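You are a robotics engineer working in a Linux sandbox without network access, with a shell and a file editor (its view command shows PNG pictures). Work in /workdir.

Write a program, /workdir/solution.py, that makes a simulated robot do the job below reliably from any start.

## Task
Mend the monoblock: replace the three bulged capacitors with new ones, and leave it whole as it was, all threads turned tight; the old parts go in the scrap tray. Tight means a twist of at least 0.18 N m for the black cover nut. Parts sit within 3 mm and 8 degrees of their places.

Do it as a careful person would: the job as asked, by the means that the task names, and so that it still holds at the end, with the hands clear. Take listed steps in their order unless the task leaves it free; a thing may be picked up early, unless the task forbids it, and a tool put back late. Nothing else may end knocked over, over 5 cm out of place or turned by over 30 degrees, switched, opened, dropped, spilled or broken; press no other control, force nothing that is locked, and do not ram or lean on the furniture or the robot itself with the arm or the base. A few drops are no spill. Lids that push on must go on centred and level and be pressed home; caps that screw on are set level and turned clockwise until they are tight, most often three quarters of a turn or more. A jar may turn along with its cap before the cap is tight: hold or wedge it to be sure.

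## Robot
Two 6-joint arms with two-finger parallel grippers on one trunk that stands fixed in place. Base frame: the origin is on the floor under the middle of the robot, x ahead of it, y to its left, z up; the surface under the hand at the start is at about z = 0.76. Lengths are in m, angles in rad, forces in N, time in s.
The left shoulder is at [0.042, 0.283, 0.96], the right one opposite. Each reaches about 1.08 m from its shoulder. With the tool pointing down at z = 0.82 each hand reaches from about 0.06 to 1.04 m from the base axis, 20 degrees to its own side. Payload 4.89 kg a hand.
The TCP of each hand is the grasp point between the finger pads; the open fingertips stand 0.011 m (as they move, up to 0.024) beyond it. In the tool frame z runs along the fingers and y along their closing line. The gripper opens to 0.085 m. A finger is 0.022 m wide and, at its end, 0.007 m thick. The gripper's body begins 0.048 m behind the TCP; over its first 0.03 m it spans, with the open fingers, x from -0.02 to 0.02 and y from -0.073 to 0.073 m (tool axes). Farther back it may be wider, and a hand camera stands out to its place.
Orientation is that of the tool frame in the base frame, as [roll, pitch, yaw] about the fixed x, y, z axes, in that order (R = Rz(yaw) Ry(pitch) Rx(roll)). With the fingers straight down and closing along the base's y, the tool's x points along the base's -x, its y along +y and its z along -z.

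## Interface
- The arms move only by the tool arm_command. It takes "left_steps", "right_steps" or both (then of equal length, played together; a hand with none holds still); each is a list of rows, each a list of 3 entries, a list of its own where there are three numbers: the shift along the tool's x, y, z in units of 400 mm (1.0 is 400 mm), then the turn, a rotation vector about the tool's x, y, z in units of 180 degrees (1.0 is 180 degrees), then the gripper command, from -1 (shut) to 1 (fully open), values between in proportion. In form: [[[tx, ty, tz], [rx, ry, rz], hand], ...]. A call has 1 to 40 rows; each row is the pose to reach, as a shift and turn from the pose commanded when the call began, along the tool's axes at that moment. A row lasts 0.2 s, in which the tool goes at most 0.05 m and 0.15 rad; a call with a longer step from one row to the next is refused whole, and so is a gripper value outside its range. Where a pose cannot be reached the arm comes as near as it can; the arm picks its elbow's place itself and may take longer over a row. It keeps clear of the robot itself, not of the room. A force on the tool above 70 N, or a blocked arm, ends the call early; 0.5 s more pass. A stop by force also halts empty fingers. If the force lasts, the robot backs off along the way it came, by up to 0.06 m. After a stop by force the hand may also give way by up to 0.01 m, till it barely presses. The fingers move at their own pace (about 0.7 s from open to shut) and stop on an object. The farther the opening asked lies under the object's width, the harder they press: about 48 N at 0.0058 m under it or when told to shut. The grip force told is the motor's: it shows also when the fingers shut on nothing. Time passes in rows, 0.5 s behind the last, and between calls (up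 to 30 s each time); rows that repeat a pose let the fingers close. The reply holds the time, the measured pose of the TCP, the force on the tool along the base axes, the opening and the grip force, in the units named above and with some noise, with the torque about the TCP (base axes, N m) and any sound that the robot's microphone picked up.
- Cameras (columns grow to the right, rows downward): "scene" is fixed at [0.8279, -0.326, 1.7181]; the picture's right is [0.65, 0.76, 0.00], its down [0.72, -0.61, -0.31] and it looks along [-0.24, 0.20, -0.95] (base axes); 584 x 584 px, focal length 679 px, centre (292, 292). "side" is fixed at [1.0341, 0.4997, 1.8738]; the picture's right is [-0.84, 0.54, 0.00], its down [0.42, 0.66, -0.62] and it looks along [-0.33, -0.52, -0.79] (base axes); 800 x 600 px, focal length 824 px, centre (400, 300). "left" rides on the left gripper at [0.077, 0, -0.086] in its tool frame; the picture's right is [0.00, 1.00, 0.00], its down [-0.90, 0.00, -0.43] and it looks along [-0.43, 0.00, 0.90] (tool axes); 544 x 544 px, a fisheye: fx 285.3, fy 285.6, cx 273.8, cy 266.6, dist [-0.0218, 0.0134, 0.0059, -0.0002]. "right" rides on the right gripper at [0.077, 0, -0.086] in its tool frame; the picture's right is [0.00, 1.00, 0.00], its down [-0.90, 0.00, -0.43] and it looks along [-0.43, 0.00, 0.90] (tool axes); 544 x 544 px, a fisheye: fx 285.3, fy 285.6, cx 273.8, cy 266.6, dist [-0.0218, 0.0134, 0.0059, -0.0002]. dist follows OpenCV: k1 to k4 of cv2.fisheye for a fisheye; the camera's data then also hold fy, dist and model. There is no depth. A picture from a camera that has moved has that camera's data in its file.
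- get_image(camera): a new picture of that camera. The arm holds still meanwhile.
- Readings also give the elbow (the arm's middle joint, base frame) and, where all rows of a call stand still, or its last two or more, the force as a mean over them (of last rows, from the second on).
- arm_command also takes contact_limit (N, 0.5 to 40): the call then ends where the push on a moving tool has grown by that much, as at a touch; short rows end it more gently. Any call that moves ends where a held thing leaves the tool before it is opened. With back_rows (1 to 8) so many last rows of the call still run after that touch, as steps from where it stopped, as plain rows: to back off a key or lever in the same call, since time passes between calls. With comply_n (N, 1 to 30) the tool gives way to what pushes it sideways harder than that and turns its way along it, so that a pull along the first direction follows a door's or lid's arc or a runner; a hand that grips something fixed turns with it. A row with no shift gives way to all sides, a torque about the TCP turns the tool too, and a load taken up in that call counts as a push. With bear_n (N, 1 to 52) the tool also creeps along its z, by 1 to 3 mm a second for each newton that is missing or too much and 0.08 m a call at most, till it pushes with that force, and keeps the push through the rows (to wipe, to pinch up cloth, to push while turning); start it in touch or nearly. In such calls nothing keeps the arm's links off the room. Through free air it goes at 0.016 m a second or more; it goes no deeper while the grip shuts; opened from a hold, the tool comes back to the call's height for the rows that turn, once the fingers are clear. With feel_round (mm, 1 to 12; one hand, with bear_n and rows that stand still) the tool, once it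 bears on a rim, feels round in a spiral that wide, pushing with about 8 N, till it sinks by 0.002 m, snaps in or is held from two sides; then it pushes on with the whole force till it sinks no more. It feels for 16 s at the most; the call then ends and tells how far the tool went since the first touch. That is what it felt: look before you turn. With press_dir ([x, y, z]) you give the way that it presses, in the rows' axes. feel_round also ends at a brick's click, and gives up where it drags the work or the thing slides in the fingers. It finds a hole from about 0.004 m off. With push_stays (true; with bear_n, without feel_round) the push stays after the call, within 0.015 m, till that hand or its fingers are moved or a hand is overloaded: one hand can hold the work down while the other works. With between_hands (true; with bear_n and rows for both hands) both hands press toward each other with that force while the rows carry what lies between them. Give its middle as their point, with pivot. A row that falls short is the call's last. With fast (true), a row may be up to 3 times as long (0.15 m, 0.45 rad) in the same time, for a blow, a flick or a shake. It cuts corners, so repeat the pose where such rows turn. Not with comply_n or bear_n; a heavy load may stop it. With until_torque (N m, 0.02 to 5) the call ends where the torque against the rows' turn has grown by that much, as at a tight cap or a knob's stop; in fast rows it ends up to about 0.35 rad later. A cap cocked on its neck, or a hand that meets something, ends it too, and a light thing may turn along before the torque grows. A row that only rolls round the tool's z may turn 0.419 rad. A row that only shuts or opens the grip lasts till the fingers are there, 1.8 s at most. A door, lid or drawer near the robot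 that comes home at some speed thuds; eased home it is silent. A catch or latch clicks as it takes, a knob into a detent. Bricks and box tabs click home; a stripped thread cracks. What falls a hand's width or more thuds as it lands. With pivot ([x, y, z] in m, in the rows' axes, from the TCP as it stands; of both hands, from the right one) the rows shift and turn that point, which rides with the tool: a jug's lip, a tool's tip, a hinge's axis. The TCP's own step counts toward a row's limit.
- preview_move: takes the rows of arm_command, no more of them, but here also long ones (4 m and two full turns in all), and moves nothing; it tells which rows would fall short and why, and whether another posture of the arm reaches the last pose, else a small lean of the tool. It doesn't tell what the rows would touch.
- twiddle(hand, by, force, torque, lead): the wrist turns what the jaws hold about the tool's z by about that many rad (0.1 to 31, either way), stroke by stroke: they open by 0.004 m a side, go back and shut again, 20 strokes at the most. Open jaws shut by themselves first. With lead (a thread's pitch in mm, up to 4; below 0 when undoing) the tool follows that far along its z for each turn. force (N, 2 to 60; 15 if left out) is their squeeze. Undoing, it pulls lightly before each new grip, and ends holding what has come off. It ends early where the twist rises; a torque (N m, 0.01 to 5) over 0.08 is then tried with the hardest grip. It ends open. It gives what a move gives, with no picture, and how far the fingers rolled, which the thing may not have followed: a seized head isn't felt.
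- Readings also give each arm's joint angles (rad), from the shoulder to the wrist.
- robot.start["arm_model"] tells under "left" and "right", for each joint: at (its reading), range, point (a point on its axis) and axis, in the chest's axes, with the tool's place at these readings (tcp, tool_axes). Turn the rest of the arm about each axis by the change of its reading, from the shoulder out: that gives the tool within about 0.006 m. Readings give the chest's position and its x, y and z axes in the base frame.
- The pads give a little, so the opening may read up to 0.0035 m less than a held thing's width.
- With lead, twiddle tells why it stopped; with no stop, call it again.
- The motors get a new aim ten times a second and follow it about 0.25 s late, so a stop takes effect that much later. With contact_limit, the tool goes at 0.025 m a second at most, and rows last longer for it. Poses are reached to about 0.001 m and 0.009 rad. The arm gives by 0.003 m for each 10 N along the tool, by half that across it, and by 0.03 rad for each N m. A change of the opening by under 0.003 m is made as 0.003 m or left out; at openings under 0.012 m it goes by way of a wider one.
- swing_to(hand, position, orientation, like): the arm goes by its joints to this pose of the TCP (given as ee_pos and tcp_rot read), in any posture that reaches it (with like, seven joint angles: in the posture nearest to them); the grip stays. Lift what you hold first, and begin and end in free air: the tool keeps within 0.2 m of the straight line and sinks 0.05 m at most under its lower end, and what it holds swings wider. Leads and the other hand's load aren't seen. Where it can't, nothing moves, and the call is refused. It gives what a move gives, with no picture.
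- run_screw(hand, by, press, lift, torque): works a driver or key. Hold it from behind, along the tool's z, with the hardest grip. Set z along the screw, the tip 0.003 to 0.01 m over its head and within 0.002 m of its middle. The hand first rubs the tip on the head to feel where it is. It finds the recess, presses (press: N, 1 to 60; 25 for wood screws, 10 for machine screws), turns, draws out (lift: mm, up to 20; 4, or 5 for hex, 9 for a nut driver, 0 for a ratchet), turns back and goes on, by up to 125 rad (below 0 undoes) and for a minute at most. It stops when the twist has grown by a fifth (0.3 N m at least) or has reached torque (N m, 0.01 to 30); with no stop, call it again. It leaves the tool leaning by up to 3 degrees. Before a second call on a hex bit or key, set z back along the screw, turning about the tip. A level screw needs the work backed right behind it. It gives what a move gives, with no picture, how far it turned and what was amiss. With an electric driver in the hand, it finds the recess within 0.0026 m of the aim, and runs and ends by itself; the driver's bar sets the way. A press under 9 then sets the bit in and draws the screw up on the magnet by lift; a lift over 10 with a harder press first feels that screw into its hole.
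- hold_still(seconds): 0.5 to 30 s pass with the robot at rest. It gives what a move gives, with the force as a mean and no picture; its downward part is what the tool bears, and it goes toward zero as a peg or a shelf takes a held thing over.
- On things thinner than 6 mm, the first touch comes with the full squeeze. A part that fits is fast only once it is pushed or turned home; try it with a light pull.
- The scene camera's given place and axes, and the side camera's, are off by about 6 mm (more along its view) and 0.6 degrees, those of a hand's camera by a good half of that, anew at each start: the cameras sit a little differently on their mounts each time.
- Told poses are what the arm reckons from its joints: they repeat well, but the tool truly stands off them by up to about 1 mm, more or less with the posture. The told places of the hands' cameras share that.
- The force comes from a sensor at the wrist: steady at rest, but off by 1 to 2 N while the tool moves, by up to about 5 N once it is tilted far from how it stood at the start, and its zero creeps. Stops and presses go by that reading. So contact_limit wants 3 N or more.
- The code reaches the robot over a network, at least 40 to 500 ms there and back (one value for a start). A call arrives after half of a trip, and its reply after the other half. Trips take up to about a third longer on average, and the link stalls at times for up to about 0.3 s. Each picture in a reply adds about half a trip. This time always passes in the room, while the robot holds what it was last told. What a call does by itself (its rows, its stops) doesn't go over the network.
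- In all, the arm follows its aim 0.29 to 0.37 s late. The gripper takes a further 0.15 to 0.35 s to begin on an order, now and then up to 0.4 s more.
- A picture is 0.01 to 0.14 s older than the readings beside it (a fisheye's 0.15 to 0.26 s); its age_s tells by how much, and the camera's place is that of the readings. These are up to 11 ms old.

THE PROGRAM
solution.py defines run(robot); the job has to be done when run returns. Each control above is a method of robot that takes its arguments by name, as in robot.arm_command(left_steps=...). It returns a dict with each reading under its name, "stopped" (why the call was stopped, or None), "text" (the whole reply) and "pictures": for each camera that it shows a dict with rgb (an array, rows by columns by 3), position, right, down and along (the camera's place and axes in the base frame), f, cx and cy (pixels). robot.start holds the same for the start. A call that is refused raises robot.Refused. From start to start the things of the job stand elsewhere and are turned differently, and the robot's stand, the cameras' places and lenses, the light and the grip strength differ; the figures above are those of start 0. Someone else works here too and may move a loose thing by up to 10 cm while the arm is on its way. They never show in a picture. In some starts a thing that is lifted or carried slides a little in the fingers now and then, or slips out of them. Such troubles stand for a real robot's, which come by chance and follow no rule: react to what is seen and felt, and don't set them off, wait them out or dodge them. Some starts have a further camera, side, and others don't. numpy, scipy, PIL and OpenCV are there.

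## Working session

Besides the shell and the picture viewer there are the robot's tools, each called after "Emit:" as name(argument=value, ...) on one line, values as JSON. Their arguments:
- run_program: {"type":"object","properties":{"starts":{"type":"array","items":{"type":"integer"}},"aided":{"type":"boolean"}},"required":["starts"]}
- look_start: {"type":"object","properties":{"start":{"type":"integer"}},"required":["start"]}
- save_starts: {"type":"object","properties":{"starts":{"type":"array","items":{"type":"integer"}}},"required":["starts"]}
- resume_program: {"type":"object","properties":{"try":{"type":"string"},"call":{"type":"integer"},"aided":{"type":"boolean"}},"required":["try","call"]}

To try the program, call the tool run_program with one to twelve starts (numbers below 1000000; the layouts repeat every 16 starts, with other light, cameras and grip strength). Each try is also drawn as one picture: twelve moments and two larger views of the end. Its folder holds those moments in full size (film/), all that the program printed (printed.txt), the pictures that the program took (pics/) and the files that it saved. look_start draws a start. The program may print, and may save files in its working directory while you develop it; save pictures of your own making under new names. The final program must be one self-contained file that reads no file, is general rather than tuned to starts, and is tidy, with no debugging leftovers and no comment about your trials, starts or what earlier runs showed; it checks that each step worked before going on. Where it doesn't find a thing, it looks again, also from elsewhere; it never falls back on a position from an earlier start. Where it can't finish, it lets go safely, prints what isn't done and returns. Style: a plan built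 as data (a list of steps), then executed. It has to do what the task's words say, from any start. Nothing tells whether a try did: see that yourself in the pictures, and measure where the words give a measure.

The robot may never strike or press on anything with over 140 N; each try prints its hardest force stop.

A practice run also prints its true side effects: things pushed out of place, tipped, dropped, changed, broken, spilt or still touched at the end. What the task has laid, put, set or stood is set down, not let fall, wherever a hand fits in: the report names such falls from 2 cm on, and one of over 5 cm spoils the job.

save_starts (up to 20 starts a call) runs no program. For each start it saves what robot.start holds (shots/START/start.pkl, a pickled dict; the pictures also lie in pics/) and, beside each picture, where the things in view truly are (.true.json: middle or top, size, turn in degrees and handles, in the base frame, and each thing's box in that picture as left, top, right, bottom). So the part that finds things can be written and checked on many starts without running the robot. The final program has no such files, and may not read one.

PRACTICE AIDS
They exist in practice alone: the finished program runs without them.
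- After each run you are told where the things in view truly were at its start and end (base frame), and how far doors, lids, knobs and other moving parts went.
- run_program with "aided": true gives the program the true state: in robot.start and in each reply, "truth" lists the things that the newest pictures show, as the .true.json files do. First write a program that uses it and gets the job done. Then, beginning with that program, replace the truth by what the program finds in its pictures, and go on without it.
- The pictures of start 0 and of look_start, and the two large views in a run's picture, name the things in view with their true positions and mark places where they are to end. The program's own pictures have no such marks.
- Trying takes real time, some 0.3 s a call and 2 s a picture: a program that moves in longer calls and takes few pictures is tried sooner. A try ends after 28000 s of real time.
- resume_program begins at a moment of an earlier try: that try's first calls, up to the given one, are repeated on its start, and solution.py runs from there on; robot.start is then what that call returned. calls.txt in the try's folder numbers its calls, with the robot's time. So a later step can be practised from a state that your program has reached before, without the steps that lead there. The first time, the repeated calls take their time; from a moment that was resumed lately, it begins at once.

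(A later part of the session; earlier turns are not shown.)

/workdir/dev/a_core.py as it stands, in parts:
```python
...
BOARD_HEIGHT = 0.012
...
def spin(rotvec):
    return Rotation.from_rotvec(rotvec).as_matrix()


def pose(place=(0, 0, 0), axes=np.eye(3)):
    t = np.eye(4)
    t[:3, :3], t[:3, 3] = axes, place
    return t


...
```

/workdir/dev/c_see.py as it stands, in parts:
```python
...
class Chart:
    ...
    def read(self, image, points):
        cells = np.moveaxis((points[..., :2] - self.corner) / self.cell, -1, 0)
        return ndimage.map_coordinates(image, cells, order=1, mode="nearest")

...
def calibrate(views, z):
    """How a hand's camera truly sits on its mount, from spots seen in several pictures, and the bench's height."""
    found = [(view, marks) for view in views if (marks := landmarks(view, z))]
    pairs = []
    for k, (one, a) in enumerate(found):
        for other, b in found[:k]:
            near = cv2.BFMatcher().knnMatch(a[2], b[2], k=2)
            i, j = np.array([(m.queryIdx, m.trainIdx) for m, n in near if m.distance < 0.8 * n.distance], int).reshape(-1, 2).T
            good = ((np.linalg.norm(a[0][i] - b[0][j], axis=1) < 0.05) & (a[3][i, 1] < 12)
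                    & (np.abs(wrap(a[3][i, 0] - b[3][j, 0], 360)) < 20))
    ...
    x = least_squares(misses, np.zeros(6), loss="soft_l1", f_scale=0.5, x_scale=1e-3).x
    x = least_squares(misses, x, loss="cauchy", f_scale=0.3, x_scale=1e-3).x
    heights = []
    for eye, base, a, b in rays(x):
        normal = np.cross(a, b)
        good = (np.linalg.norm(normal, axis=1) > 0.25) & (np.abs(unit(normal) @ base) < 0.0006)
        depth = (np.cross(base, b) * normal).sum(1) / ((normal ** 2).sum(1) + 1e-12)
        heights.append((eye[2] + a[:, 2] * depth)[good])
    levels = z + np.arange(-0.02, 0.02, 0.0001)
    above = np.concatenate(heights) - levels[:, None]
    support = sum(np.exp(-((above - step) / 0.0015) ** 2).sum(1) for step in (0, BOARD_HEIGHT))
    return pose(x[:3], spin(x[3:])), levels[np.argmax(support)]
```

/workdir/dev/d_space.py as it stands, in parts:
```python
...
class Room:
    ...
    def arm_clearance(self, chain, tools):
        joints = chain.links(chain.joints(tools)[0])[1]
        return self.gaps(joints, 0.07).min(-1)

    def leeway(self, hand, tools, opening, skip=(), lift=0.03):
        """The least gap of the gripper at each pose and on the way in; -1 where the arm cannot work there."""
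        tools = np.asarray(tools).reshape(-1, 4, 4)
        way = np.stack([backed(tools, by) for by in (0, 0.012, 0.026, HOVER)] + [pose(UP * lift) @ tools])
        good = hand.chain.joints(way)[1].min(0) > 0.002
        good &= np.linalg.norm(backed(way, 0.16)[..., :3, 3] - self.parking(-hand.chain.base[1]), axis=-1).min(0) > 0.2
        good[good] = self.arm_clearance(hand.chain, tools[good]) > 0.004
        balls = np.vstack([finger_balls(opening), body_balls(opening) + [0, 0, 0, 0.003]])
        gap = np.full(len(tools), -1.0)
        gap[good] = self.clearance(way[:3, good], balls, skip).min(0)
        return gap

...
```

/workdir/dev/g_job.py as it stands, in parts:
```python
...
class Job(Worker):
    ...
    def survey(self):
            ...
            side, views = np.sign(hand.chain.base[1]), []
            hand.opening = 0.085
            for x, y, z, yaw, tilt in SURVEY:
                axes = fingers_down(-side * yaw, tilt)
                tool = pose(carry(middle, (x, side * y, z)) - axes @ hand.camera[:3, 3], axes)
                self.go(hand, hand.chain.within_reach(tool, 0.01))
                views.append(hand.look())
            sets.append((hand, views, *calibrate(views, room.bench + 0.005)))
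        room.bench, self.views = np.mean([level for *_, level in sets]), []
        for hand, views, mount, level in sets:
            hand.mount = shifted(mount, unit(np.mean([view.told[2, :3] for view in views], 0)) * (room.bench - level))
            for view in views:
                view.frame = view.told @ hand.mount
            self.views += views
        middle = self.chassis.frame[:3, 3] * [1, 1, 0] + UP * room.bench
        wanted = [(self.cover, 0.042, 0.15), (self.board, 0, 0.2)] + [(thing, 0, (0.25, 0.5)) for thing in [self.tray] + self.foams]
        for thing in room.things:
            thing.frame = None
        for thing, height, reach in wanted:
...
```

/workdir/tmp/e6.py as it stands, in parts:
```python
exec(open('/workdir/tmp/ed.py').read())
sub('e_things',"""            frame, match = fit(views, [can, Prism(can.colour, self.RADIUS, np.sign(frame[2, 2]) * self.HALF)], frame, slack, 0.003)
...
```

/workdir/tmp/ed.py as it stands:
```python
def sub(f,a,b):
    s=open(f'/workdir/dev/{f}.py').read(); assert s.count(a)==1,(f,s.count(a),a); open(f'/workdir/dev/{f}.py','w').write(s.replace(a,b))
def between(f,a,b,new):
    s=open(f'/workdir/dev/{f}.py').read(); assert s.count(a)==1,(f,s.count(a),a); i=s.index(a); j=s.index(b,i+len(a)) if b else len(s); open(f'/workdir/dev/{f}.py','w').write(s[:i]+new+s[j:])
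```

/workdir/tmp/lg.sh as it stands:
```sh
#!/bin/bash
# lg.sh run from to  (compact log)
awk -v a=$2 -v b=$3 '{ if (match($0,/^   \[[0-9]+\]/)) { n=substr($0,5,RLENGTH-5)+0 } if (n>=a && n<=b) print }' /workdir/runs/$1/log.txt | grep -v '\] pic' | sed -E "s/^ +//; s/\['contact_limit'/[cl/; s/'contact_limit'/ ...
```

```bash
cd /workdir && python3 - <<'EOF'
exec(open('tmp/ed.py').read())
sub('c_see','from spots seen in several pictures, and the bench\'s height."""','from spots seen in several pictures, and the spots\' heights."""')
sub('c_see','''    levels = z + np.arange(-0.02, 0.02, 0.0001)
    above = np.concatenate(heights) - levels[:, None]
    support = sum(np.exp(-((above - step) / 0.0015) ** 2).sum(1) for step in (0, BOARD_HEIGHT))
    return pose(x[:3], spin(x[3:])), levels[np.argmax(support)]
''','''    return pose(x[:3], spin(x[3:])), np.concatenate(heights)


def bench_level(heights, near, reach):
    """The height of the bench at which most spots lie on it or on the board."""
    levels = near + np.arange(-reach, reach, 0.0001)
    support = sum(np.exp(-((heights - levels[:, None] - step) / 0.0015) ** 2).sum(1) for step in (0, BOARD_HEIGHT))
    return levels[np.argmax(support)]
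''')
sub('g_job','''        room.bench, self.views = np.mean([level for *_, level in sets]), []
        for hand, views, mount, level in sets:
''','''        rough = bench_level(np.concatenate([heights for *_, heights in sets]), room.bench, 0.02)
        levels = [bench_level(heights, rough, 0.005) for *_, heights in sets]
        room.bench, self.views = np.mean(levels), []
        for (hand, views, mount, _), level in zip(sets, levels):
''')
sub('d_space','''        good[good] = self.arm_clearance(hand.chain, tools[good]) > 0.004
''','''        good[good] = self.arm_clearance(hand.chain, way[::3, good]).min(0) > 0.004
''')
EOF
echo; bash tmp/lg.sh 028_start43 38 400 200 | grep -E '^==|^!!|locate|holds_fast|nut_work|lower' | uniq -c | head -20; echo; n=$(grep -n 'does not come off' runs/028_start43/log.txt | head -1 | cut -d: -f1); sed -n "$((n-14)),$((n+32))p" runs/028_start43/log.txt | grep -v '\] pic' | sed -E 's/^ +//' | cut -c1-130
```

```text
      1 == step 2 unscrew a cover nut call 38 wall 289
      1 nut_work cover nut<0.8876 -0.1930 0.8489 y-0.1> -> (right 0.0000 2.8000) 
      1 locate right cover<0.8880 -0.1100 0.8038 y-0.1> [ 0.    -0.083  0.06 ] ->  
      4 holds_fast -> True 
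      1 holds_fast -> False 
      1 lower right <0.7677 -0.2208 0.7728 y180.0> 0.0000 -> 0.0011 
      1 == step 3 unscrew a cover nut call 96 wall 466
      1 nut_work cover nut<0.8882 -0.0270 0.8498 y-0.1> -> (right -0.1000 1.0000) 
      1 locate right cover<0.8871 -0.1096 0.8046 y0.0> [0.    0.083 0.06 ] ->  
     31 holds_fast -> True 
      1 !! unscrew a cover nut: a cover nut does not come off
      1 nut_work cover nut<0.8876 -0.0264 0.8627 y0.0> -> (right -0.1000 1.0000) 
      1 locate right cover<0.8873 -0.1118 0.8045 y0.1> [0.    0.083 0.06 ] ->  
      1 holds_fast -> False 
      1 lower right <0.7677 0.0292 0.7728 y90.0> 0.0000 -> 0.0013 
      1 == step 4 lift off the cover call 358 wall 1188
      1 locate right cover<0.8876 -0.1119 0.8037 y0.1> [0.    0.    0.046] ->  
      1 lower right <0.8677 -0.6208 0.7608 y-90.0> 0.0000 -> 0.0015 
      1 == step 5 lift off the hold-down bar call 382 wall 1222
      1 locate right chassis<0.8876 -0.1121 0.7737 y0.1> [0.022 0.    0.059] ->  

[318] 660.3 R n15 0.8870 -0.0301 0.8886 y1.447 F 1.1 4.6 -0.1 Tz 0.0 w 0.0232 28.0  
[319] 661.6 R n3 0.8870 -0.0302 0.8886 y1.449 F 1.2 4.6 -0.1 Tz 0.01 w 0.0232 27.7  
[320] 662.5 R n1 0.8870 -0.0302 0.8886 y1.449 F 1.1 4.5 -0.2 Tz 0.01 w 0.0232 27.0  
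holds_fast -> True 
[321] 664.2 R n1 0.8870 -0.0301 0.8885 y1.449 F -0.3 -0.2 -0.2 Tz 0.0 w 0.0336 0.1  
[322] 668.0 R n15 0.8854 -0.0281 0.8878 y-0.559 F -0.8 -0.1 0.4 Tz 0.02 w 0.0336 0.0  
[323] 669.5 R n1 0.8853 -0.0276 0.8884 y-0.557 F 0.0 2.1 -0.1 Tz 0.01 w 0.0232 27.7  
[324] 673.4 R n15 0.8869 -0.0309 0.8880 y1.449 F -0.6 3.6 -0.7 Tz 0.0 w 0.0232 27.6  
[325] 674.7 R n3 0.8869 -0.0309 0.8879 y1.449 F -0.2 3.4 -0.4 Tz 0.0 w 0.0232 27.7  
[326] 675.5 R n1 0.8869 -0.0309 0.8879 y1.449 F -0.1 3.5 -0.6 Tz 0.01 w 0.0232 28.2  
holds_fast -> True 
[327] 676.8 R n1 0.8871 -0.0323 0.8885 y1.440 F -0.7 -0.2 -0.4 Tz 0.0 w 0.0336 0.0  
[328] 680.5 R n15 0.8851 -0.0277 0.8880 y-0.554 F -0.2 0.0 -0.1 Tz 0.01 w 0.0336 0.1  
[329] 681.7 R n1 0.8851 -0.0276 0.8883 y-0.554 F 0.5 2.6 -0.1 Tz 0.01 w 0.0237 31.8  
!! unscrew a cover nut: a cover nut does not come off
[330] 682.6 R n1 0.8851 -0.0279 0.8884 y-0.552 F 0.9 6.8 2.4 Tz 0.01 w 0.0237 31.0  
[331] 684.9 R n1 0.8851 -0.0278 0.8884 y-0.554 F -0.2 0.2 -0.2 Tz 0.01 w 0.0317 0.0  
[332] 687.1 R n7 0.8818 -0.0290 0.9164 y-0.552 F -0.4 0.2 -0.4 Tz 0.0 w 0.0317 0.1 {'contact_limit': 15} 
nut_work cover nut<0.8876 -0.0264 0.8627 y0.0 z[-0.  0.  1.]> -> (right -0.1000 1.0000) 
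[333] 689.6 R n9 0.8720 -0.0336 0.9038 y-1.556 F -0.7 -0.5 -0.5 Tz 0.02 w 0.0851 0.1  
[335] 691.7 R n6 0.8721 -0.0338 0.9045 y0.445 F -0.3 0.0 -0.2 Tz 0.0 w 0.0851 0.1  
[337] 693.7 R n6 0.8717 -0.0339 0.9046 y2.447 F -0.6 -0.9 -0.2 Tz 0.01 w 0.0851 0.1  
locate right cover<0.8873 -0.1118 0.8045 y0.1 z[-0.  0.  1.]> [0.    0.083 0.06 ] ->  
[339] 699.5 R n24 0.8816 -0.0261 0.9237 y-0.557 F -0.1 -0.5 -0.3 Tz 0.02 w 0.0352 0.1  
sight chassis<0.8873 -0.1118 0.7745 y0.1 z[-0.  0.  1.]> -> None m0.14
sight cover<0.8873 -0.1118 0.8045 y0.1 z[-0.  0.  1.]> -> <0.8879 -0.1120 0.8045 y0.3 z[-0.  0.  1.]> m0.71
[341] 701.1 R n2 0.8824 -0.0264 0.9056 y-0.556 F -0.7 -0.3 0.0 Tz 0.04 w 0.0352 0.0 {'contact_limit': 5} 
[342] 702.2 R n2 0.8833 -0.0274 0.9071 y-0.556 F -0.5 -0.1 -0.1 Tz 0.02 w 0.0352 0.0  
[343] 703.3 R n2 0.8833 -0.0262 0.9056 y-0.556 F -0.6 0.1 -0.5 Tz 0.02 w 0.0352 0.0  
[344] 704.4 R n2 0.8824 -0.0262 0.9070 y-0.556 F -0.1 -0.5 -0.5 Tz 0.02 w 0.0352 0.1  
[345] 706.6 R n8 0.8840 -0.0270 0.8846 y-0.556 F -0.1 -0.2 0.2 Tz 0.02 w 0.0352 0.1 {'contact_limit': 4.0} 
[346] 708.5 R n1 0.8841 -0.0269 0.8848 y-0.556 F 0.6 2.3 0.2 Tz 0.02 w 0.0237 28.1  
[347] 712.2 R n15 0.8867 -0.0322 0.8850 y1.446 F -0.2 3.4 -0.2 Tz 0.02 w 0.0237 27.9  
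[348] 713.5 R n3 0.8870 -0.0326 0.8874 y1.444 F -0.6 -0.3 -0.8 Tz 0.0 w 0.0237 27.7  
holds_fast -> False 
[349] 714.7 R n3 0.8869 -0.0324 0.8992 y1.444 F -0.2 -0.4 -0.9 Tz 0.01 w 0.0237 27.8 {'contact_limit': 15} 
[350] 718.2 R n11 0.7654 0.0266 0.8214 y1.016 F -0.5 -0.3 -0.3 Tz 0.02 w 0.0237 27.6  
hold cover nut match 0.80 shift [0.48 0.02 0.22] turn [ 0.    0.21 -0.  ]
[352] 719.2 R n1 0.7654 0.0266 0.8216 y1.016 F -0.6 -0.4 -0.3 Tz 0.02 w 0.0237 27.4  
[353] 720.5 R n3 0.7661 0.0268 0.8065 y1.016 F -0.5 -0.3 -0.5 Tz 0.03 w 0.0237 27.3 {'contact_limit': 5} 
[354] 722.0 R n9 0.7659 0.0269 0.8029 y1.016 F -0.6 0.0 0.8 Tz 0.03 w 0.0237 27.6 {'contact_limit': 3.0} ["stopped in row 5 (right
lower right <0.7677 0.0292 0.7728 y90.0 z[0. 0. 1.]> 0.0000 -> 0.0013 
```

```bash
cd /workdir && bash tmp/lg.sh 028_start43 100 330 200 | grep -B3 holds_fast | grep -v '^--' | awk '/holds_fast/{print ""; next} {printf "%s %s %s F%s,%s,%s w%s | ", $5,$6,$7,$10,$11,$12,$16}' | awk 'NR%2==1'; echo;  bash tmp/lg.sh 028_start59 100 330 200 | grep -B3 holds_fast | grep -v '^--' | awk '/holds_fast/{print ""; next} {printf "%s %s %s F%s,%s,%s w%s | ", $5,$6,$7,$10,$11,$12,$16}' | awk 'NR%2==1'
```

```text
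0.8873 -0.0287 0.8804 F0.2,3.0,-0.5 w0.0232 | 0.8873 -0.0287 0.8804 F-1.3,2.7,-3.8 w0.0232 | 0.8873 -0.0287 0.8804 F-1.6,2.6,-0.4 w0.0232 | 
0.8870 -0.0286 0.8808 F0.8,3.5,0.1 w0.024 | 0.8871 -0.0286 0.8808 F2.2,4.1,-1.6 w0.024 | 0.8871 -0.0286 0.8808 F0.0,3.6,-0.4 w0.024 | 
0.8872 -0.0287 0.8811 F1.5,4.3,-0.3 w0.0237 | 0.8872 -0.0287 0.8811 F-0.6,3.1,-2.4 w0.0237 | 0.8872 -0.0287 0.8811 F-0.8,3.5,-0.7 w0.0237 | 
0.8872 -0.0288 0.8823 F0.7,3.2,-0.5 w0.0232 | 0.8872 -0.0289 0.8823 F1.5,3.7,-1.9 w0.0232 | 0.8872 -0.0289 0.8823 F1.3,3.7,-0.6 w0.0232 | 
0.8873 -0.0291 0.8823 F-2.5,3.1,0.6 w0.024 | 0.8872 -0.0291 0.8823 F-1.5,2.8,-1.8 w0.024 | 0.8872 -0.0291 0.8823 F-0.6,2.8,-0.5 w0.024 | 
0.8871 -0.0297 0.8824 F1.1,3.7,0.4 w0.0237 | 0.8871 -0.0297 0.8829 F1.6,3.7,-0.3 w0.0237 | 0.8871 -0.0297 0.8827 F1.5,3.6,-0.1 w0.0237 | 
0.8872 -0.0296 0.8832 F1.5,3.3,-0.2 w0.0237 | 0.8872 -0.0296 0.8836 F1.5,3.6,-0.6 w0.0237 | 0.8872 -0.0297 0.8836 F1.5,3.6,-0.3 w0.0237 | 
0.8872 -0.0298 0.8840 F0.5,3.7,-0.4 w0.0237 | 0.8872 -0.0298 0.8842 F0.6,3.9,-1.2 w0.0237 | 0.8872 -0.0299 0.8840 F0.4,3.8,-0.5 w0.0237 | 
0.8871 -0.0299 0.8849 F0.9,3.9,-0.4 w0.024 | 0.8872 -0.0300 0.8854 F0.6,3.7,-0.9 w0.024 | 0.8872 -0.0300 0.8852 F0.5,3.6,-0.4 w0.024 | 
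0.8872 -0.0299 0.8853 F0.1,3.6,-0.6 w0.0232 | 0.8874 -0.0301 0.8861 F-0.1,3.2,-0.9 w0.0232 | 0.8874 -0.0298 0.8850 F0.4,3.2,-0.3 w0.0232 | 
0.8873 -0.0302 0.8858 F-0.2,3.6,0.4 w0.0237 | 0.8873 -0.0303 0.8863 F0.1,3.7,-0.5 w0.0237 | 0.8873 -0.0303 0.8860 F-0.2,3.8,0.2 w0.0237 | 
0.8870 -0.0304 0.8866 F1.7,4.9,1.3 w0.024 | 0.8871 -0.0303 0.8866 F0.9,2.7,-0.4 w0.024 | 0.8871 -0.0303 0.8866 F0.6,2.8,1.4 w0.024 | 
0.8873 -0.0306 0.8869 F0.2,2.3,-0.4 w0.0232 | 0.8873 -0.0306 0.8868 F-0.3,2.2,-0.2 w0.0232 | 0.8873 -0.0306 0.8867 F-0.4,2.3,-0.4 w0.0232 | 
0.8871 -0.0306 0.8875 F0.1,5.2,0.4 w0.0237 | 0.8871 -0.0306 0.8874 F0.1,5.1,0.1 w0.0237 | 0.8871 -0.0307 0.8874 F0.1,5.2,0.1 w0.0237 | 
0.8872 -0.0307 0.8882 F0.9,5.2,-0.2 w0.024 | 0.8873 -0.0308 0.8882 F0.5,5.2,-0.2 w0.024 | 0.8872 -0.0308 0.8882 F0.5,5.2,-0.1 w0.024 | 
0.8869 -0.0309 0.8880 F-0.6,3.6,-0.7 w0.0232 | 0.8869 -0.0309 0.8879 F-0.2,3.4,-0.4 w0.0232 | 0.8869 -0.0309 0.8879 F-0.1,3.5,-0.6 w0.0232 | 

0.8878 -0.0282 0.8799 F-0.1,0.6,0.4 w0.0236 | 0.8878 -0.0282 0.8799 F-2.4,-0.3,-4.0 w0.0236 | 0.8878 -0.0282 0.8799 F-2.3,-0.4,0.4 w0.0236 | 
0.8880 -0.0283 0.8813 F-1.6,0.2,0.3 w0.024 | 0.8880 -0.0282 0.8813 F-2.8,-2.0,-2.7 w0.024 | 0.8880 -0.0283 0.8813 F-1.3,-1.5,0.2 w0.024 | 
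0.8880 -0.0282 0.8812 F0.1,1.0,1.0 w0.0232 | 0.8880 -0.0282 0.8812 F-0.8,0.7,-4.2 w0.0232 | 0.8880 -0.0282 0.8812 F-0.9,0.4,0.8 w0.0232 | 
0.8882 -0.0278 0.8821 F-1.4,1.1,0.6 w0.0236 | 0.8883 -0.0277 0.8821 F-5.3,0.2,-1.9 w0.0236 | 0.8883 -0.0277 0.8821 F-0.5,1.4,0.7 w0.0236 | 
0.8873 -0.0252 0.8820 F-1.4,-2.3,0.8 w0.024 | 0.8887 -0.0277 0.8823 F-0.4,0.8,0.5 w0.024 | 0.8887 -0.0279 0.8841 F-0.2,1.0,0.1 w0.024 | 
```

```bash
cd /workdir; ls; ls dev tmp runs | head -150; wc -l dev/*.py; cat mk.sh
```

```text
__pycache__
dev
dev_bak1
dev_bak2
dev_bak3
dev_bak4
keep
mk.sh
pics
runs
shots
solution.py
start0
tmp
dev:
a_core.py
b_hand.py
c_see.py
d_space.py
dbg.py
e_things.py
f_skills.py
g_job.py
h_run.py
lib0.py
x1.py
x2.py
x3.py
x4.py

runs:
002_start0
003_start0
004_start0
005_start0
006_start0
007_start0
008_start0
009_start0
009_start11
009_start2
009_start7
010_start0
011_start0
011_start1
011_start12
011_start14
011_start8
011_start9
012_start0
012_start16
013_start1
013_start10
013_start11
013_start12
013_start13
013_start14
013_start15
013_start2
013_start4
013_start7
013_start8
013_start9
014_start0
014_start11
015_start0
016_start0
017_start0
017_start11
017_start3
017_start9
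018_start0
019_start0
019_start1
019_start11
019_start13
019_start2
019_start5
019_start6
019_start8
020_start0
020_start10
020_start11
020_start12
020_start14
020_start15
020_start2
020_start3
020_start4
020_start7
020_start9
021_start0
021_start17
021_start18
021_start19
021_start20
021_start21
021_start22
021_start24
021_start25
021_start27
021_start28
021_start7
022_start11
022_start12
022_start20
022_start21
022_start24
022_start27
022_start7
022_start9
023_start20
023_start21
023_start24
023_start26
023_start27
023_start29
023_start30
023_start31
023_start34
023_start7
024_start21
024_start24
024_start27
024_start30
024_start31
024_start7
025_start31
026_start31
027_start32
027_start33
027_start35
027_start36
027_start37
027_start40
027_start41
027_start43
027_start46
027_start47
028_start38
028_start39
028_start42
028_start43
028_start44
028_start45
028_start46
028_start50
028_start57
028_start59

tmp:
X.pkl
a.jpg
a.png
b.jpg
ba.py
ba2.py
e1.py
e2.py
e3.py
e4.py
e5.py
e6.py
ed.py
   186 dev/a_core.py
   220 dev/b_hand.py
   216 dev/c_see.py
   193 dev/d_space.py
   162 dev/dbg.py
   429 dev/e_things.py
   209 dev/f_skills.py
   556 dev/g_job.py
    49 dev/h_run.py
    62 dev/lib0.py
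    21 dev/x1.py
    49 dev/x2.py
    15 dev/x3.py
    24 dev/x4.py
  2391 total
#!/bin/bash
# mk.sh [final | extra python line]
cd /workdir/dev; P="a_core.py b_hand.py c_see.py d_space.py e_things.py f_skills.py g_job.py h_run.py"
if [ "$1" = final ]; then cat $P > ../solution.py; else cat $P dbg.py > ../solution.py; echo "$1" >> ../solution.py; fi
python3 -m py_compile ../solution.py
```

```bash
cd /workdir; cat dev/b_hand.py
```

```text
# ---------------------------------------------------------------- cameras

class View:
    """One picture with the camera that took it."""

    def __init__(self, picture, mount=np.eye(4)):
        self.rgb = np.asarray(picture["rgb"], np.float32)
        axes = np.stack([picture["right"], picture["down"], picture["along"]], 1)
        self.told = pose(picture["position"], Rotation.from_matrix(axes).as_matrix())
        self.frame = self.told @ mount
        self.focal = vec(picture["f"], picture.get("fy", picture["f"]))
        self.centre = vec(picture["cx"], picture["cy"])
        self.fisheye = picture.get("model") == "fisheye"
        self.dist = vec(picture.get("dist", []), np.zeros(5))[:5]
        rows, columns = np.indices(self.rgb.shape[:2])
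        lens = np.hypot(columns - self.centre[0], rows - self.centre[1]) < 1.05 * self.focal[0]
        self.usable = (lens | (not self.fisheye)).astype(np.uint8)
        self.layers, self.tool = {}, None

    @property
    def eye(self):
        return self.frame[:3, 3]

    def pixels(self, points):
        p = (np.asarray(points) - self.eye) @ self.frame[:3, :3]
        k = self.dist
        if self.fisheye:
            r = np.hypot(p[..., 0], p[..., 1]) + 1e-12
            angle = np.arctan2(r, p[..., 2])
            a2 = np.minimum(angle * angle, 2.0)
            flat = p[..., :2] * (angle * (1 + a2 * (k[0] + a2 * (k[1] + a2 * (k[2] + a2 * k[3])))) / r)[..., None]
        else:
            flat = p[..., :2] / np.maximum(p[..., 2:], 1e-6)
            r2 = np.minimum((flat * flat).sum(-1), 1.0)
            flat = flat * (1 + r2 * (k[0] + r2 * (k[1] + r2 * k[4])))[..., None]
        return self.centre + self.focal * flat

    def hide(self, tool, balls):
        """Marks the pixels that these balls of a tool cover as not usable."""
        centres = carry(tool, balls[:, :3])
        depth = (centres - self.eye) @ self.frame[:3, 2]
        sizes = self.focal[0] * (1.25 * balls[:, 3] + 0.001) / np.linalg.norm(centres - self.eye, axis=1)
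        for (u, v), size in zip(self.pixels(centres[depth > 0.02]), sizes[depth > 0.02]):
            cv2.circle(self.usable, (int(u), int(v)), int(size + 1), 0, -1)

    def hide_load(self, balls):
        """Marks all that lies behind a held thing as not usable."""
        points = carry(self.tool, (balls[:, None, :3] + 2 * balls[:, None, 3:] * grid(*[(-0.6, 0.6)] * 3)).reshape(-1, 3))
        cv2.fillConvexPoly(self.usable, cv2.convexHull(self.pixels(points).astype(np.int32)), 0)

    def sample(self, image, points, outside=0):
        """Values of an image of this view at points in the room."""
        uv = self.pixels(points).astype(np.float32)
        flat = uv.reshape(-1, 2)
        rows = np.concatenate([flat, np.zeros((512 - len(flat) % 512, 2), np.float32)]).reshape(-1, 512, 2)
        values = cv2.remap(image, rows, None, cv2.INTER_LINEAR, borderValue=(outside,) * 4)
        return values.reshape(-1, *image.shape[2:])[:len(flat)].reshape(uv.shape[:-1] + image.shape[2:])


# ---------------------------------------------------------------- arms

class Link:
    """The line to the robot; keeps the newest readings."""

    def __init__(self, robot):
        self.robot, self.last = robot, robot.start

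    def call(self, name, **arguments):
        try:
            reply = getattr(self.robot, name)(**arguments)
        except self.robot.Refused as refusal:
            raise Trouble(f"the robot refused {name}: {refusal}") from refusal
        if "t" in reply:
            self.last = reply
        return reply


class Hand:
    """One arm with its gripper and camera."""

    def __init__(self, link, side):
        self.link, self.side = link, side
        self.chain = Chain(link.robot.start, side)
        self.aim = self.now
        self.opening = min(self.width, 0.085)
        self.mount = np.eye(4)
        self.camera = inverse(self.now) @ View(link.robot.start["pictures"][side]).told
        self.held, self.hold, self.held_width = None, np.eye(4), 0.0
        self.unladen = self.push

    def reading(self, name):
        return np.array(self.link.last[f"{self.side}_{name}"], float)

    @property
    def now(self):
        return pose(self.reading("ee_pos"), Rotation.from_euler("xyz", self.reading("tcp_rot")).as_matrix())

    @property
    def width(self):
        return float(self.reading("grip_width"))

    @property
    def push(self):
        """The upward force on the tool."""
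        return float(self.reading("force")[2])

    @property
    def twist(self):
        return float(self.reading("ft_torque")[2])

    def facing(self, point):
        """The yaw at which the camera is between the shoulder and a point."""
        return float(bearing(point - self.chain.base))

    def reaches(self, point):
        return np.linalg.norm((point - self.chain.base)[:2]) < 0.93

    def load_balls(self):
        if not self.held:
            return np.zeros((0, 4))
        balls = self.held.balls()
        return np.c_[carry(self.hold, balls[:, :3]), balls[:, 3]]

    def load_above(self, frame):
        return (self.now @ self.hold)[2, 3] - frame[2, 3]

    def balls(self):
        """Balls in the tool frame that wrap the gripper and what it holds."""
        return np.vstack([tool_balls(max(self.width, self.opening)), self.load_balls()])

    def heard(self, sound):
        return any(sound in line for line in self.link.last["text"].splitlines() if "heard" in line)

    def play(self, poses, **options):
        """Runs through the poses. Returns why it stopped early, or None."""
        grip = float(np.clip(self.opening / 0.085 * 2 - 1, -1, 1))
        for first in range(0, len(poses), 40):
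            part, back = poses[first:first + 40], inverse(self.aim)
            steps = [back @ t for t in part]
            rows = [[(s[:3, 3] / 0.4).tolist(), (Rotation.from_matrix(s[:3, :3]).as_rotvec() / np.pi).tolist(), grip]
                    for s in steps]
            reply = self.link.call("arm_command", **{f"{self.side}_steps": rows}, **options)
            stopped = reply["stopped"] or ("out of reach" if "out of reach" in reply["text"] else None)
            self.aim = part[-1]
            if stopped or "bear_n" in options:
                same_axes = np.allclose(steps[-1][:3, :3], np.eye(3), atol=1e-6) and "measured one" not in reply["text"]
                self.aim = pose(self.now[:3, 3], (self.aim if same_axes else self.now)[:3, :3])
            if self.held and (self.width < self.held_width - 0.004 or "left the tool" in reply["text"]):
                lost, self.held = self.held, None
                lost.drop(self.now @ self.hold)
                raise Trouble(f"the {lost.name} slipped out of the fingers")
            if stopped:
                return stopped
        return None

    def slide(self, target, step=0.04, rest=0, **options):
        return self.play(straight(self.aim, target, step) + [target] * rest, **options)

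    def shift(self, by, step=0.04, rest=0, **options):
        return self.slide(shifted(self.aim, by), step, rest, **options)

    def feel(self, by, step=0.002, limit=4.0):
        """Shifts slowly till it touches something; tells whether it did."""
        return self.shift(by, step, contact_limit=limit) is not None

    def bear(self, force, rows=3, **options):
        """Pushes straight down for a while."""
        self.play([self.aim] * rows, bear_n=force, press_dir=(-self.aim[2, :3]).tolist(), **options)

    def settle(self, target, point=(0, 0, 0), within=0.0003):
        """In free air: brings a point of the tool to where it is at the target pose."""
        for _ in range(3):
            if np.linalg.norm(turn_between(self.now, self.aim)) > 0.014:
                self.aim = self.now
            elif np.linalg.norm(miss := carry(target, point) - carry(self.now, point)) < within:
                return
            else:
                self.aim = shifted(target, -miss)
            self.slide(target, rest=1)

    def relax(self):
        """Takes the strain off the arm."""
        self.slide(pose(self.now[:3, 3], self.aim[:3, :3]))

    def press(self, force):
        """Feels its way down and bears on what it meets."""
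        self.unladen = self.push
        if not self.feel(-UP * 0.022):
            raise Trouble("the fingers found nothing to bear on")
        for _ in range(8):
            if (lack := force - (self.push - self.unladen)) < 4:
                return
            self.shift(-UP * lack / 3500, 0.003, rest=1)
        raise Trouble("what the fingers bear on gives way")

    def holds_fast(self):
        """A light pull at what the fingers grip."""
        start, height = self.aim, self.now[2, 3]
        self.shift(UP * (height + 0.0025 - start[2, 3]), rest=2)
        if self.push > self.unladen - 3 and self.now[2, 3] - height > 0.001:
            return False
        self.slide(start)
        return True

    def grip(self, opening):
        self.opening = opening
        self.play([self.aim])

    def pinch(self, width):
        """Grips hard; tells whether something of that width is between the fingers."""
        self.grip(width - 0.007 if width > 0.015 else 0.0)
        return abs(self.width - width + 0.0005) < 0.0028

    def look(self):
        view = View(self.link.call("get_image", camera=self.side)["pictures"][self.side], self.mount)
        view.tool = view.told @ inverse(self.camera)
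        view.hide(view.tool, tool_balls(self.width))
        return view
```

```bash
cd /workdir; cat dev/d_space.py
```

```text
# ---------------------------------------------------------------- room to move

def block(frame, half_x, half_y, top, x=0.0, y=0.0, rounding=0.0):
    """An upright solid on the bench, given in a frame: place, heading, half sizes, corner radius, top."""
    place = carry(frame, (x, y, top))
    return vec(place[:2], yaw_of(frame), half_x, half_y, rounding, place[2])


def outline_distance(solid, points):
    x, y, yaw, half_x, half_y, rounding, _ = solid
    dx, dy = points[..., 0] - x, points[..., 1] - y
    u = np.abs(dx * np.cos(yaw) + dy * np.sin(yaw)) - half_x + rounding
    v = np.abs(dy * np.cos(yaw) - dx * np.sin(yaw)) - half_y + rounding
    return corner_distance(u, v) - rounding


def corner_distance(u, v):
    return np.hypot(np.maximum(u, 0), np.maximum(v, 0)) + np.minimum(np.maximum(u, v), 0)


class Room:
    """What stands on the bench: the known things, and outlines of the clutter behind them at a few heights."""

    FAR = 0.03

    def __init__(self, bench, things):
        self.bench, self.things = bench, things
        self.chart, self.open_part, self.clutter, self.bare = None, None, [], []

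    def solids(self, skip=()):
        return [solid for thing in self.things if thing.frame is not None and thing not in skip for solid in thing.solids()]

    def parking(self, side):
        """Where the idle hand of that side waits."""
        return vec(0.5, np.sign(side) * 0.45, self.bench + 0.34)

    def holds(self, point):
        """Whether a point is over the open part of the bench, the only place where things are sought."""
        return self.open_part is None or outline_distance(self.open_part, point) < 0

    def floor(self, point, skip=()):
        """The height of the highest broad surface under a point."""
        return max([self.bench] + [s[6] for s in self.solids(skip) if min(s[3:5]) > 0.014 and outline_distance(s, point) < 0])

    def in_sight(self, view, point, skip=()):
        line = np.linspace(point + UP * 0.008, view.eye, 30)[1:]
        hidden = any(((outline_distance(s, line) < 0) & (line[:, 2] < s[6])).any() for s in self.solids(skip) if min(s[3:5]) > 0.03)
        return bool(view.sample(view.usable, point[None])[0]) and not hidden

    def map(self, views, board, caps):
        """Whatever is neither wood nor board is clutter, up to where some view sees past it."""
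        self.chart = chart = Chart(board.frame[:3, 3] + [0.06, 0, 0], (0.28, 0.62), 0.002)
        cells = chart.plane(0)
        off_board = outline_distance(board.solids()[0], cells)
        behind = (off_board > 0.002) & (cells[..., 0] > board.frame[0, 3] - 0.1)
        off_caps = np.min([outline_distance(cap.solids()[0], cells) for cap in caps] + [np.ones(chart.shape)], 0)

        def distance(mask):
            return (ndimage.distance_transform_edt(~mask) - ndimage.distance_transform_edt(mask) - 0.5 + mask) * chart.cell

        def covered(colours, height):
            shown, seen = chart.votes(views, colours, self.bench + height)
            return shown < np.minimum(1.2, 0.45 * seen + 0.01)

        def without_specks(mask):
            patches = ndimage.label(ndimage.binary_opening(mask, np.ones((2, 2))))[0]
            return (patches > 0) & (np.bincount(patches.ravel())[patches] > 60)

        self.clutter = [(self.bench + top, distance(without_specks(covered(["wood", "teal"], section) & behind & (off_caps > spare))))
                        for section, top, spare in ((0.009, 0.018, 0.002), (0.027, 0.033, 0.014), (0.045, 0.05, 0.02))]
        beside = (off_board > 0) & (np.abs(cells[..., 0] - board.frame[0, 3]) < 0.115)
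        grounds = ((["teal", "white"], BOARD_HEIGHT, off_board < 0), (["teal"], BOARD_HEIGHT, off_board < 0), (["wood"], 0, beside))
        self.bare = [(self.bench + height, colours, distance(ndimage.binary_opening(covered(colours, height) | ~area, np.ones((3, 3)))))
                     for colours, height, area in grounds]

    def gaps(self, points, radii, skip=()):
        """How far each ball is from the nearest thing, up to FAR."""
        flat, radii = points.reshape(-1, 3), np.broadcast_to(radii, points.shape[:-1]).reshape(-1)
        low = flat[:, 2] - radii
        gap = np.minimum(low - self.bench, self.FAR)
        for solid in self.solids(skip):
            k = np.flatnonzero(low < solid[6] + self.FAR)
            k = k[np.abs(flat[k, :2] - solid[:2]).max(1) < np.hypot(*solid[3:5]) + radii[k] + self.FAR]
            gap[k] = np.minimum(gap[k], corner_distance(outline_distance(solid, flat[k]), flat[k, 2] - solid[6]) - radii[k])
        for top, distance in self.clutter:
            k = np.flatnonzero(low < top + self.FAR)
            gap[k] = np.minimum(gap[k], corner_distance(self.chart.read(distance, flat[k]), flat[k, 2] - top) - radii[k])
        return gap.reshape(points.shape[:-1])

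    def clearance(self, tools, balls, skip=()):
        """The least gap of a set of balls at each tool pose."""
        return self.gaps(carry(np.asarray(tools), balls[:, :3]), balls[:, 3], skip).min(-1)

    def arm_clearance(self, chain, tools):
        joints = chain.links(chain.joints(tools)[0])[1]
        return self.gaps(joints, 0.07).min(-1)

    def leeway(self, hand, tools, opening, skip=(), lift=0.03):
        """The least gap of the gripper at each pose and on the way in; -1 where the arm cannot work there."""
        tools = np.asarray(tools).reshape(-1, 4, 4)
        way = np.stack([backed(tools, by) for by in (0, 0.012, 0.026, HOVER)] + [pose(UP * lift) @ tools])
        good = hand.chain.joints(way)[1].min(0) > 0.002
        good &= np.linalg.norm(backed(way, 0.16)[..., :3, 3] - self.parking(-hand.chain.base[1]), axis=-1).min(0) > 0.2
        good[good] = self.arm_clearance(hand.chain, way[::3, good]).min(0) > 0.004
        balls = np.vstack([finger_balls(opening), body_balls(opening) + [0, 0, 0, 0.003]])
        gap = np.full(len(tools), -1.0)
        gap[good] = self.clearance(way[:3, good], balls, skip).min(0)
        return gap

    def free_spots(self, rim, colour, turns, margin):
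        """Frames on bare ground at which a thing with that rim and colour shows, and has a margin to everything else."""
        outline = np.unique(np.vstack([rim * [share, share, 0] for share in (1, 0.66, 0.33, 0)]).round(4), axis=0)
        spots = []
        for level, bare in ((level, bare) for level, colours, bare in self.bare if colour not in colours):
            places = self.chart.place(np.argwhere(bare[::5, ::5] > np.abs(outline).max(0)[:2].min() + 0.006) * 5, level)
            frames = spread([flat_pose(0, 0, 0, turn) for turn in turns], places)
            frames = frames[self.chart.read(bare, carry(frames, outline)).min(1, initial=1) > 0.006]
            for solid in self.solids():
                if solid[6] > level + 0.003:
                    frames = frames[outline_distance(solid, carry(frames, outline)).min(1, initial=1) > margin]
            spots.append(frames)
        return np.unique(np.concatenate(spots), axis=0)


def tip_depth(opening):
    """How far the fingertips stand beyond the TCP."""
    return np.sqrt(0.0575 ** 2 - (opening / 2 - 0.0057) ** 2) - 0.0335


def finger_balls(opening):
    half, tip = opening / 2, tip_depth(opening)
    one = np.vstack([grid(np.linspace(-0.01, 0.01, 5), [half + 0.001, half + 0.006], [tip - 0.001], [0.001]),
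                     grid([-0.0075, 0, 0.0075], [half + 0.0035], tip - np.arange(0.006, 0.037, 0.0075), [0.0035]),
                     grid([-0.0025, 0.0025], [half + 0.009], tip - vec(0.013, 0.02, 0.027, 0.034), [0.0048])])
    return np.vstack([one, one * [1, -1, 1, 1]])


def body_balls(opening):
    half, tip = opening / 2, tip_depth(opening)
    knuckle, heel = vec(half + 0.005, tip - 0.043), vec(half + 0.022, tip - 0.05)
    outer = vec(min(0.056 + 0.33 * half, 0.062), -0.064 - 0.58 * half)
    links = [(0.007, (knuckle + heel) / 2)] + [(0.007, p) for p in np.linspace(heel, outer, 5)]
    links += [(0.012, p) for p in np.linspace(knuckle, (0.0127, -0.083), 4)]
    one = np.array([(side * x, y, z, 0.0075) for x, (y, z) in links for side in (-1, 1)])
    rim = heading(np.arange(12) * np.pi / 6) * 0.03 - UP * 0.113
    camera = carry(pose((0.0825, 0, -0.101), spin([0, -0.445, 0])), grid(*[[-0.007, 0.007]] * 3))
    return np.vstack([one, one * [1, -1, 1, 1],
                      grid([0], [-0.022, 0, 0.022], [-0.07, -0.09], [0.02]),
                      np.c_[rim, np.full(12, 0.009)], grid([0], [0], [-0.14, -0.17, -0.2], [0.041]),
                      grid([-0.049, -0.035], [-0.011, 0.011], [-0.092, -0.104, -0.116], [0.0075]),
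                      np.c_[camera, np.full(8, 0.008)], [(0.048, 0, -0.12, 0.008), (0.063, 0, -0.113, 0.008)]])


def tool_balls(opening):
    return np.vstack([finger_balls(opening), body_balls(opening)])


def arm_balls(hand, tool, opening):
    """Balls in the base frame around a gripper and its wrist."""
    balls = tool_balls(opening)[::2] + [0, 0, 0, 0.003]
    joints = hand.chain.links(hand.chain.joints(tool)[0])[1]
    return np.vstack([np.c_[carry(tool, balls[:, :3]), balls[:, 3]], np.c_[joints, np.full(4, 0.06)]])


def ball_gap(a, b):
    return (cdist(a[:, :3], b[:, :3]) - a[:, 3:] - b[:, 3]).min()


def route(room, hand, goal, other_arm, margin=0.014):
    """The lowest clear way to a pose: up, across, down. Near its ends it may be as tight as they are."""
    chain, start, balls = hand.chain, hand.aim, hand.balls()
    ends = np.array([start[:3, 3], goal[:3, 3]])
    tight = np.minimum(room.clearance([start, goal], balls) - 0.001, margin)
    for level in ends[:, 2].min() + np.arange(0, 0.24, 0.012):
        a, b = (shifted(t, UP * max(0, level - t[2, 3])) for t in (start, goal))
        path, legs = [start], []
        for leg, poses in enumerate((straight(start, a, 0.03), chain.swing(a, b), straight(b, goal, 0.03))):
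            for t in poses:
                t = goal if np.allclose(t, goal) else chain.within_reach(t, 0.003)
                path += straight(path[-1], t, 0.048, 0.147) if not np.allclose(t, path[-1], atol=1e-5) else []
            path += path[-1:] if len(path) > len(legs) + 1 else []
            legs += [leg] * (len(path) - len(legs) - 1)
        if not legs:
            return [goal]
        tools, legs = map(np.array, zip(*[(t, leg) for a, b, leg in zip(path, path[1:], legs) for t in straight(a, b, 0.008, 0.05)]))
        across = (np.maximum(tight, 0) + 0.005 + 0.3 * cdist(tools[:, :2, 3], ends[:, :2])).min(1).clip(None, margin)
        if ((chain.joints(tools)[1] > 0).all() and (room.arm_clearance(chain, tools) > 0).all()
                and (room.clearance(tools, balls) >= np.choose(legs, [tight[0], across, tight[1]])).all()
                and all(ball_gap(arm_balls(hand, t, hand.opening), other_arm) > 0.004 for t in path[1:])):
            return path[1:]
    raise Trouble("there is no clear way for the arm")
```

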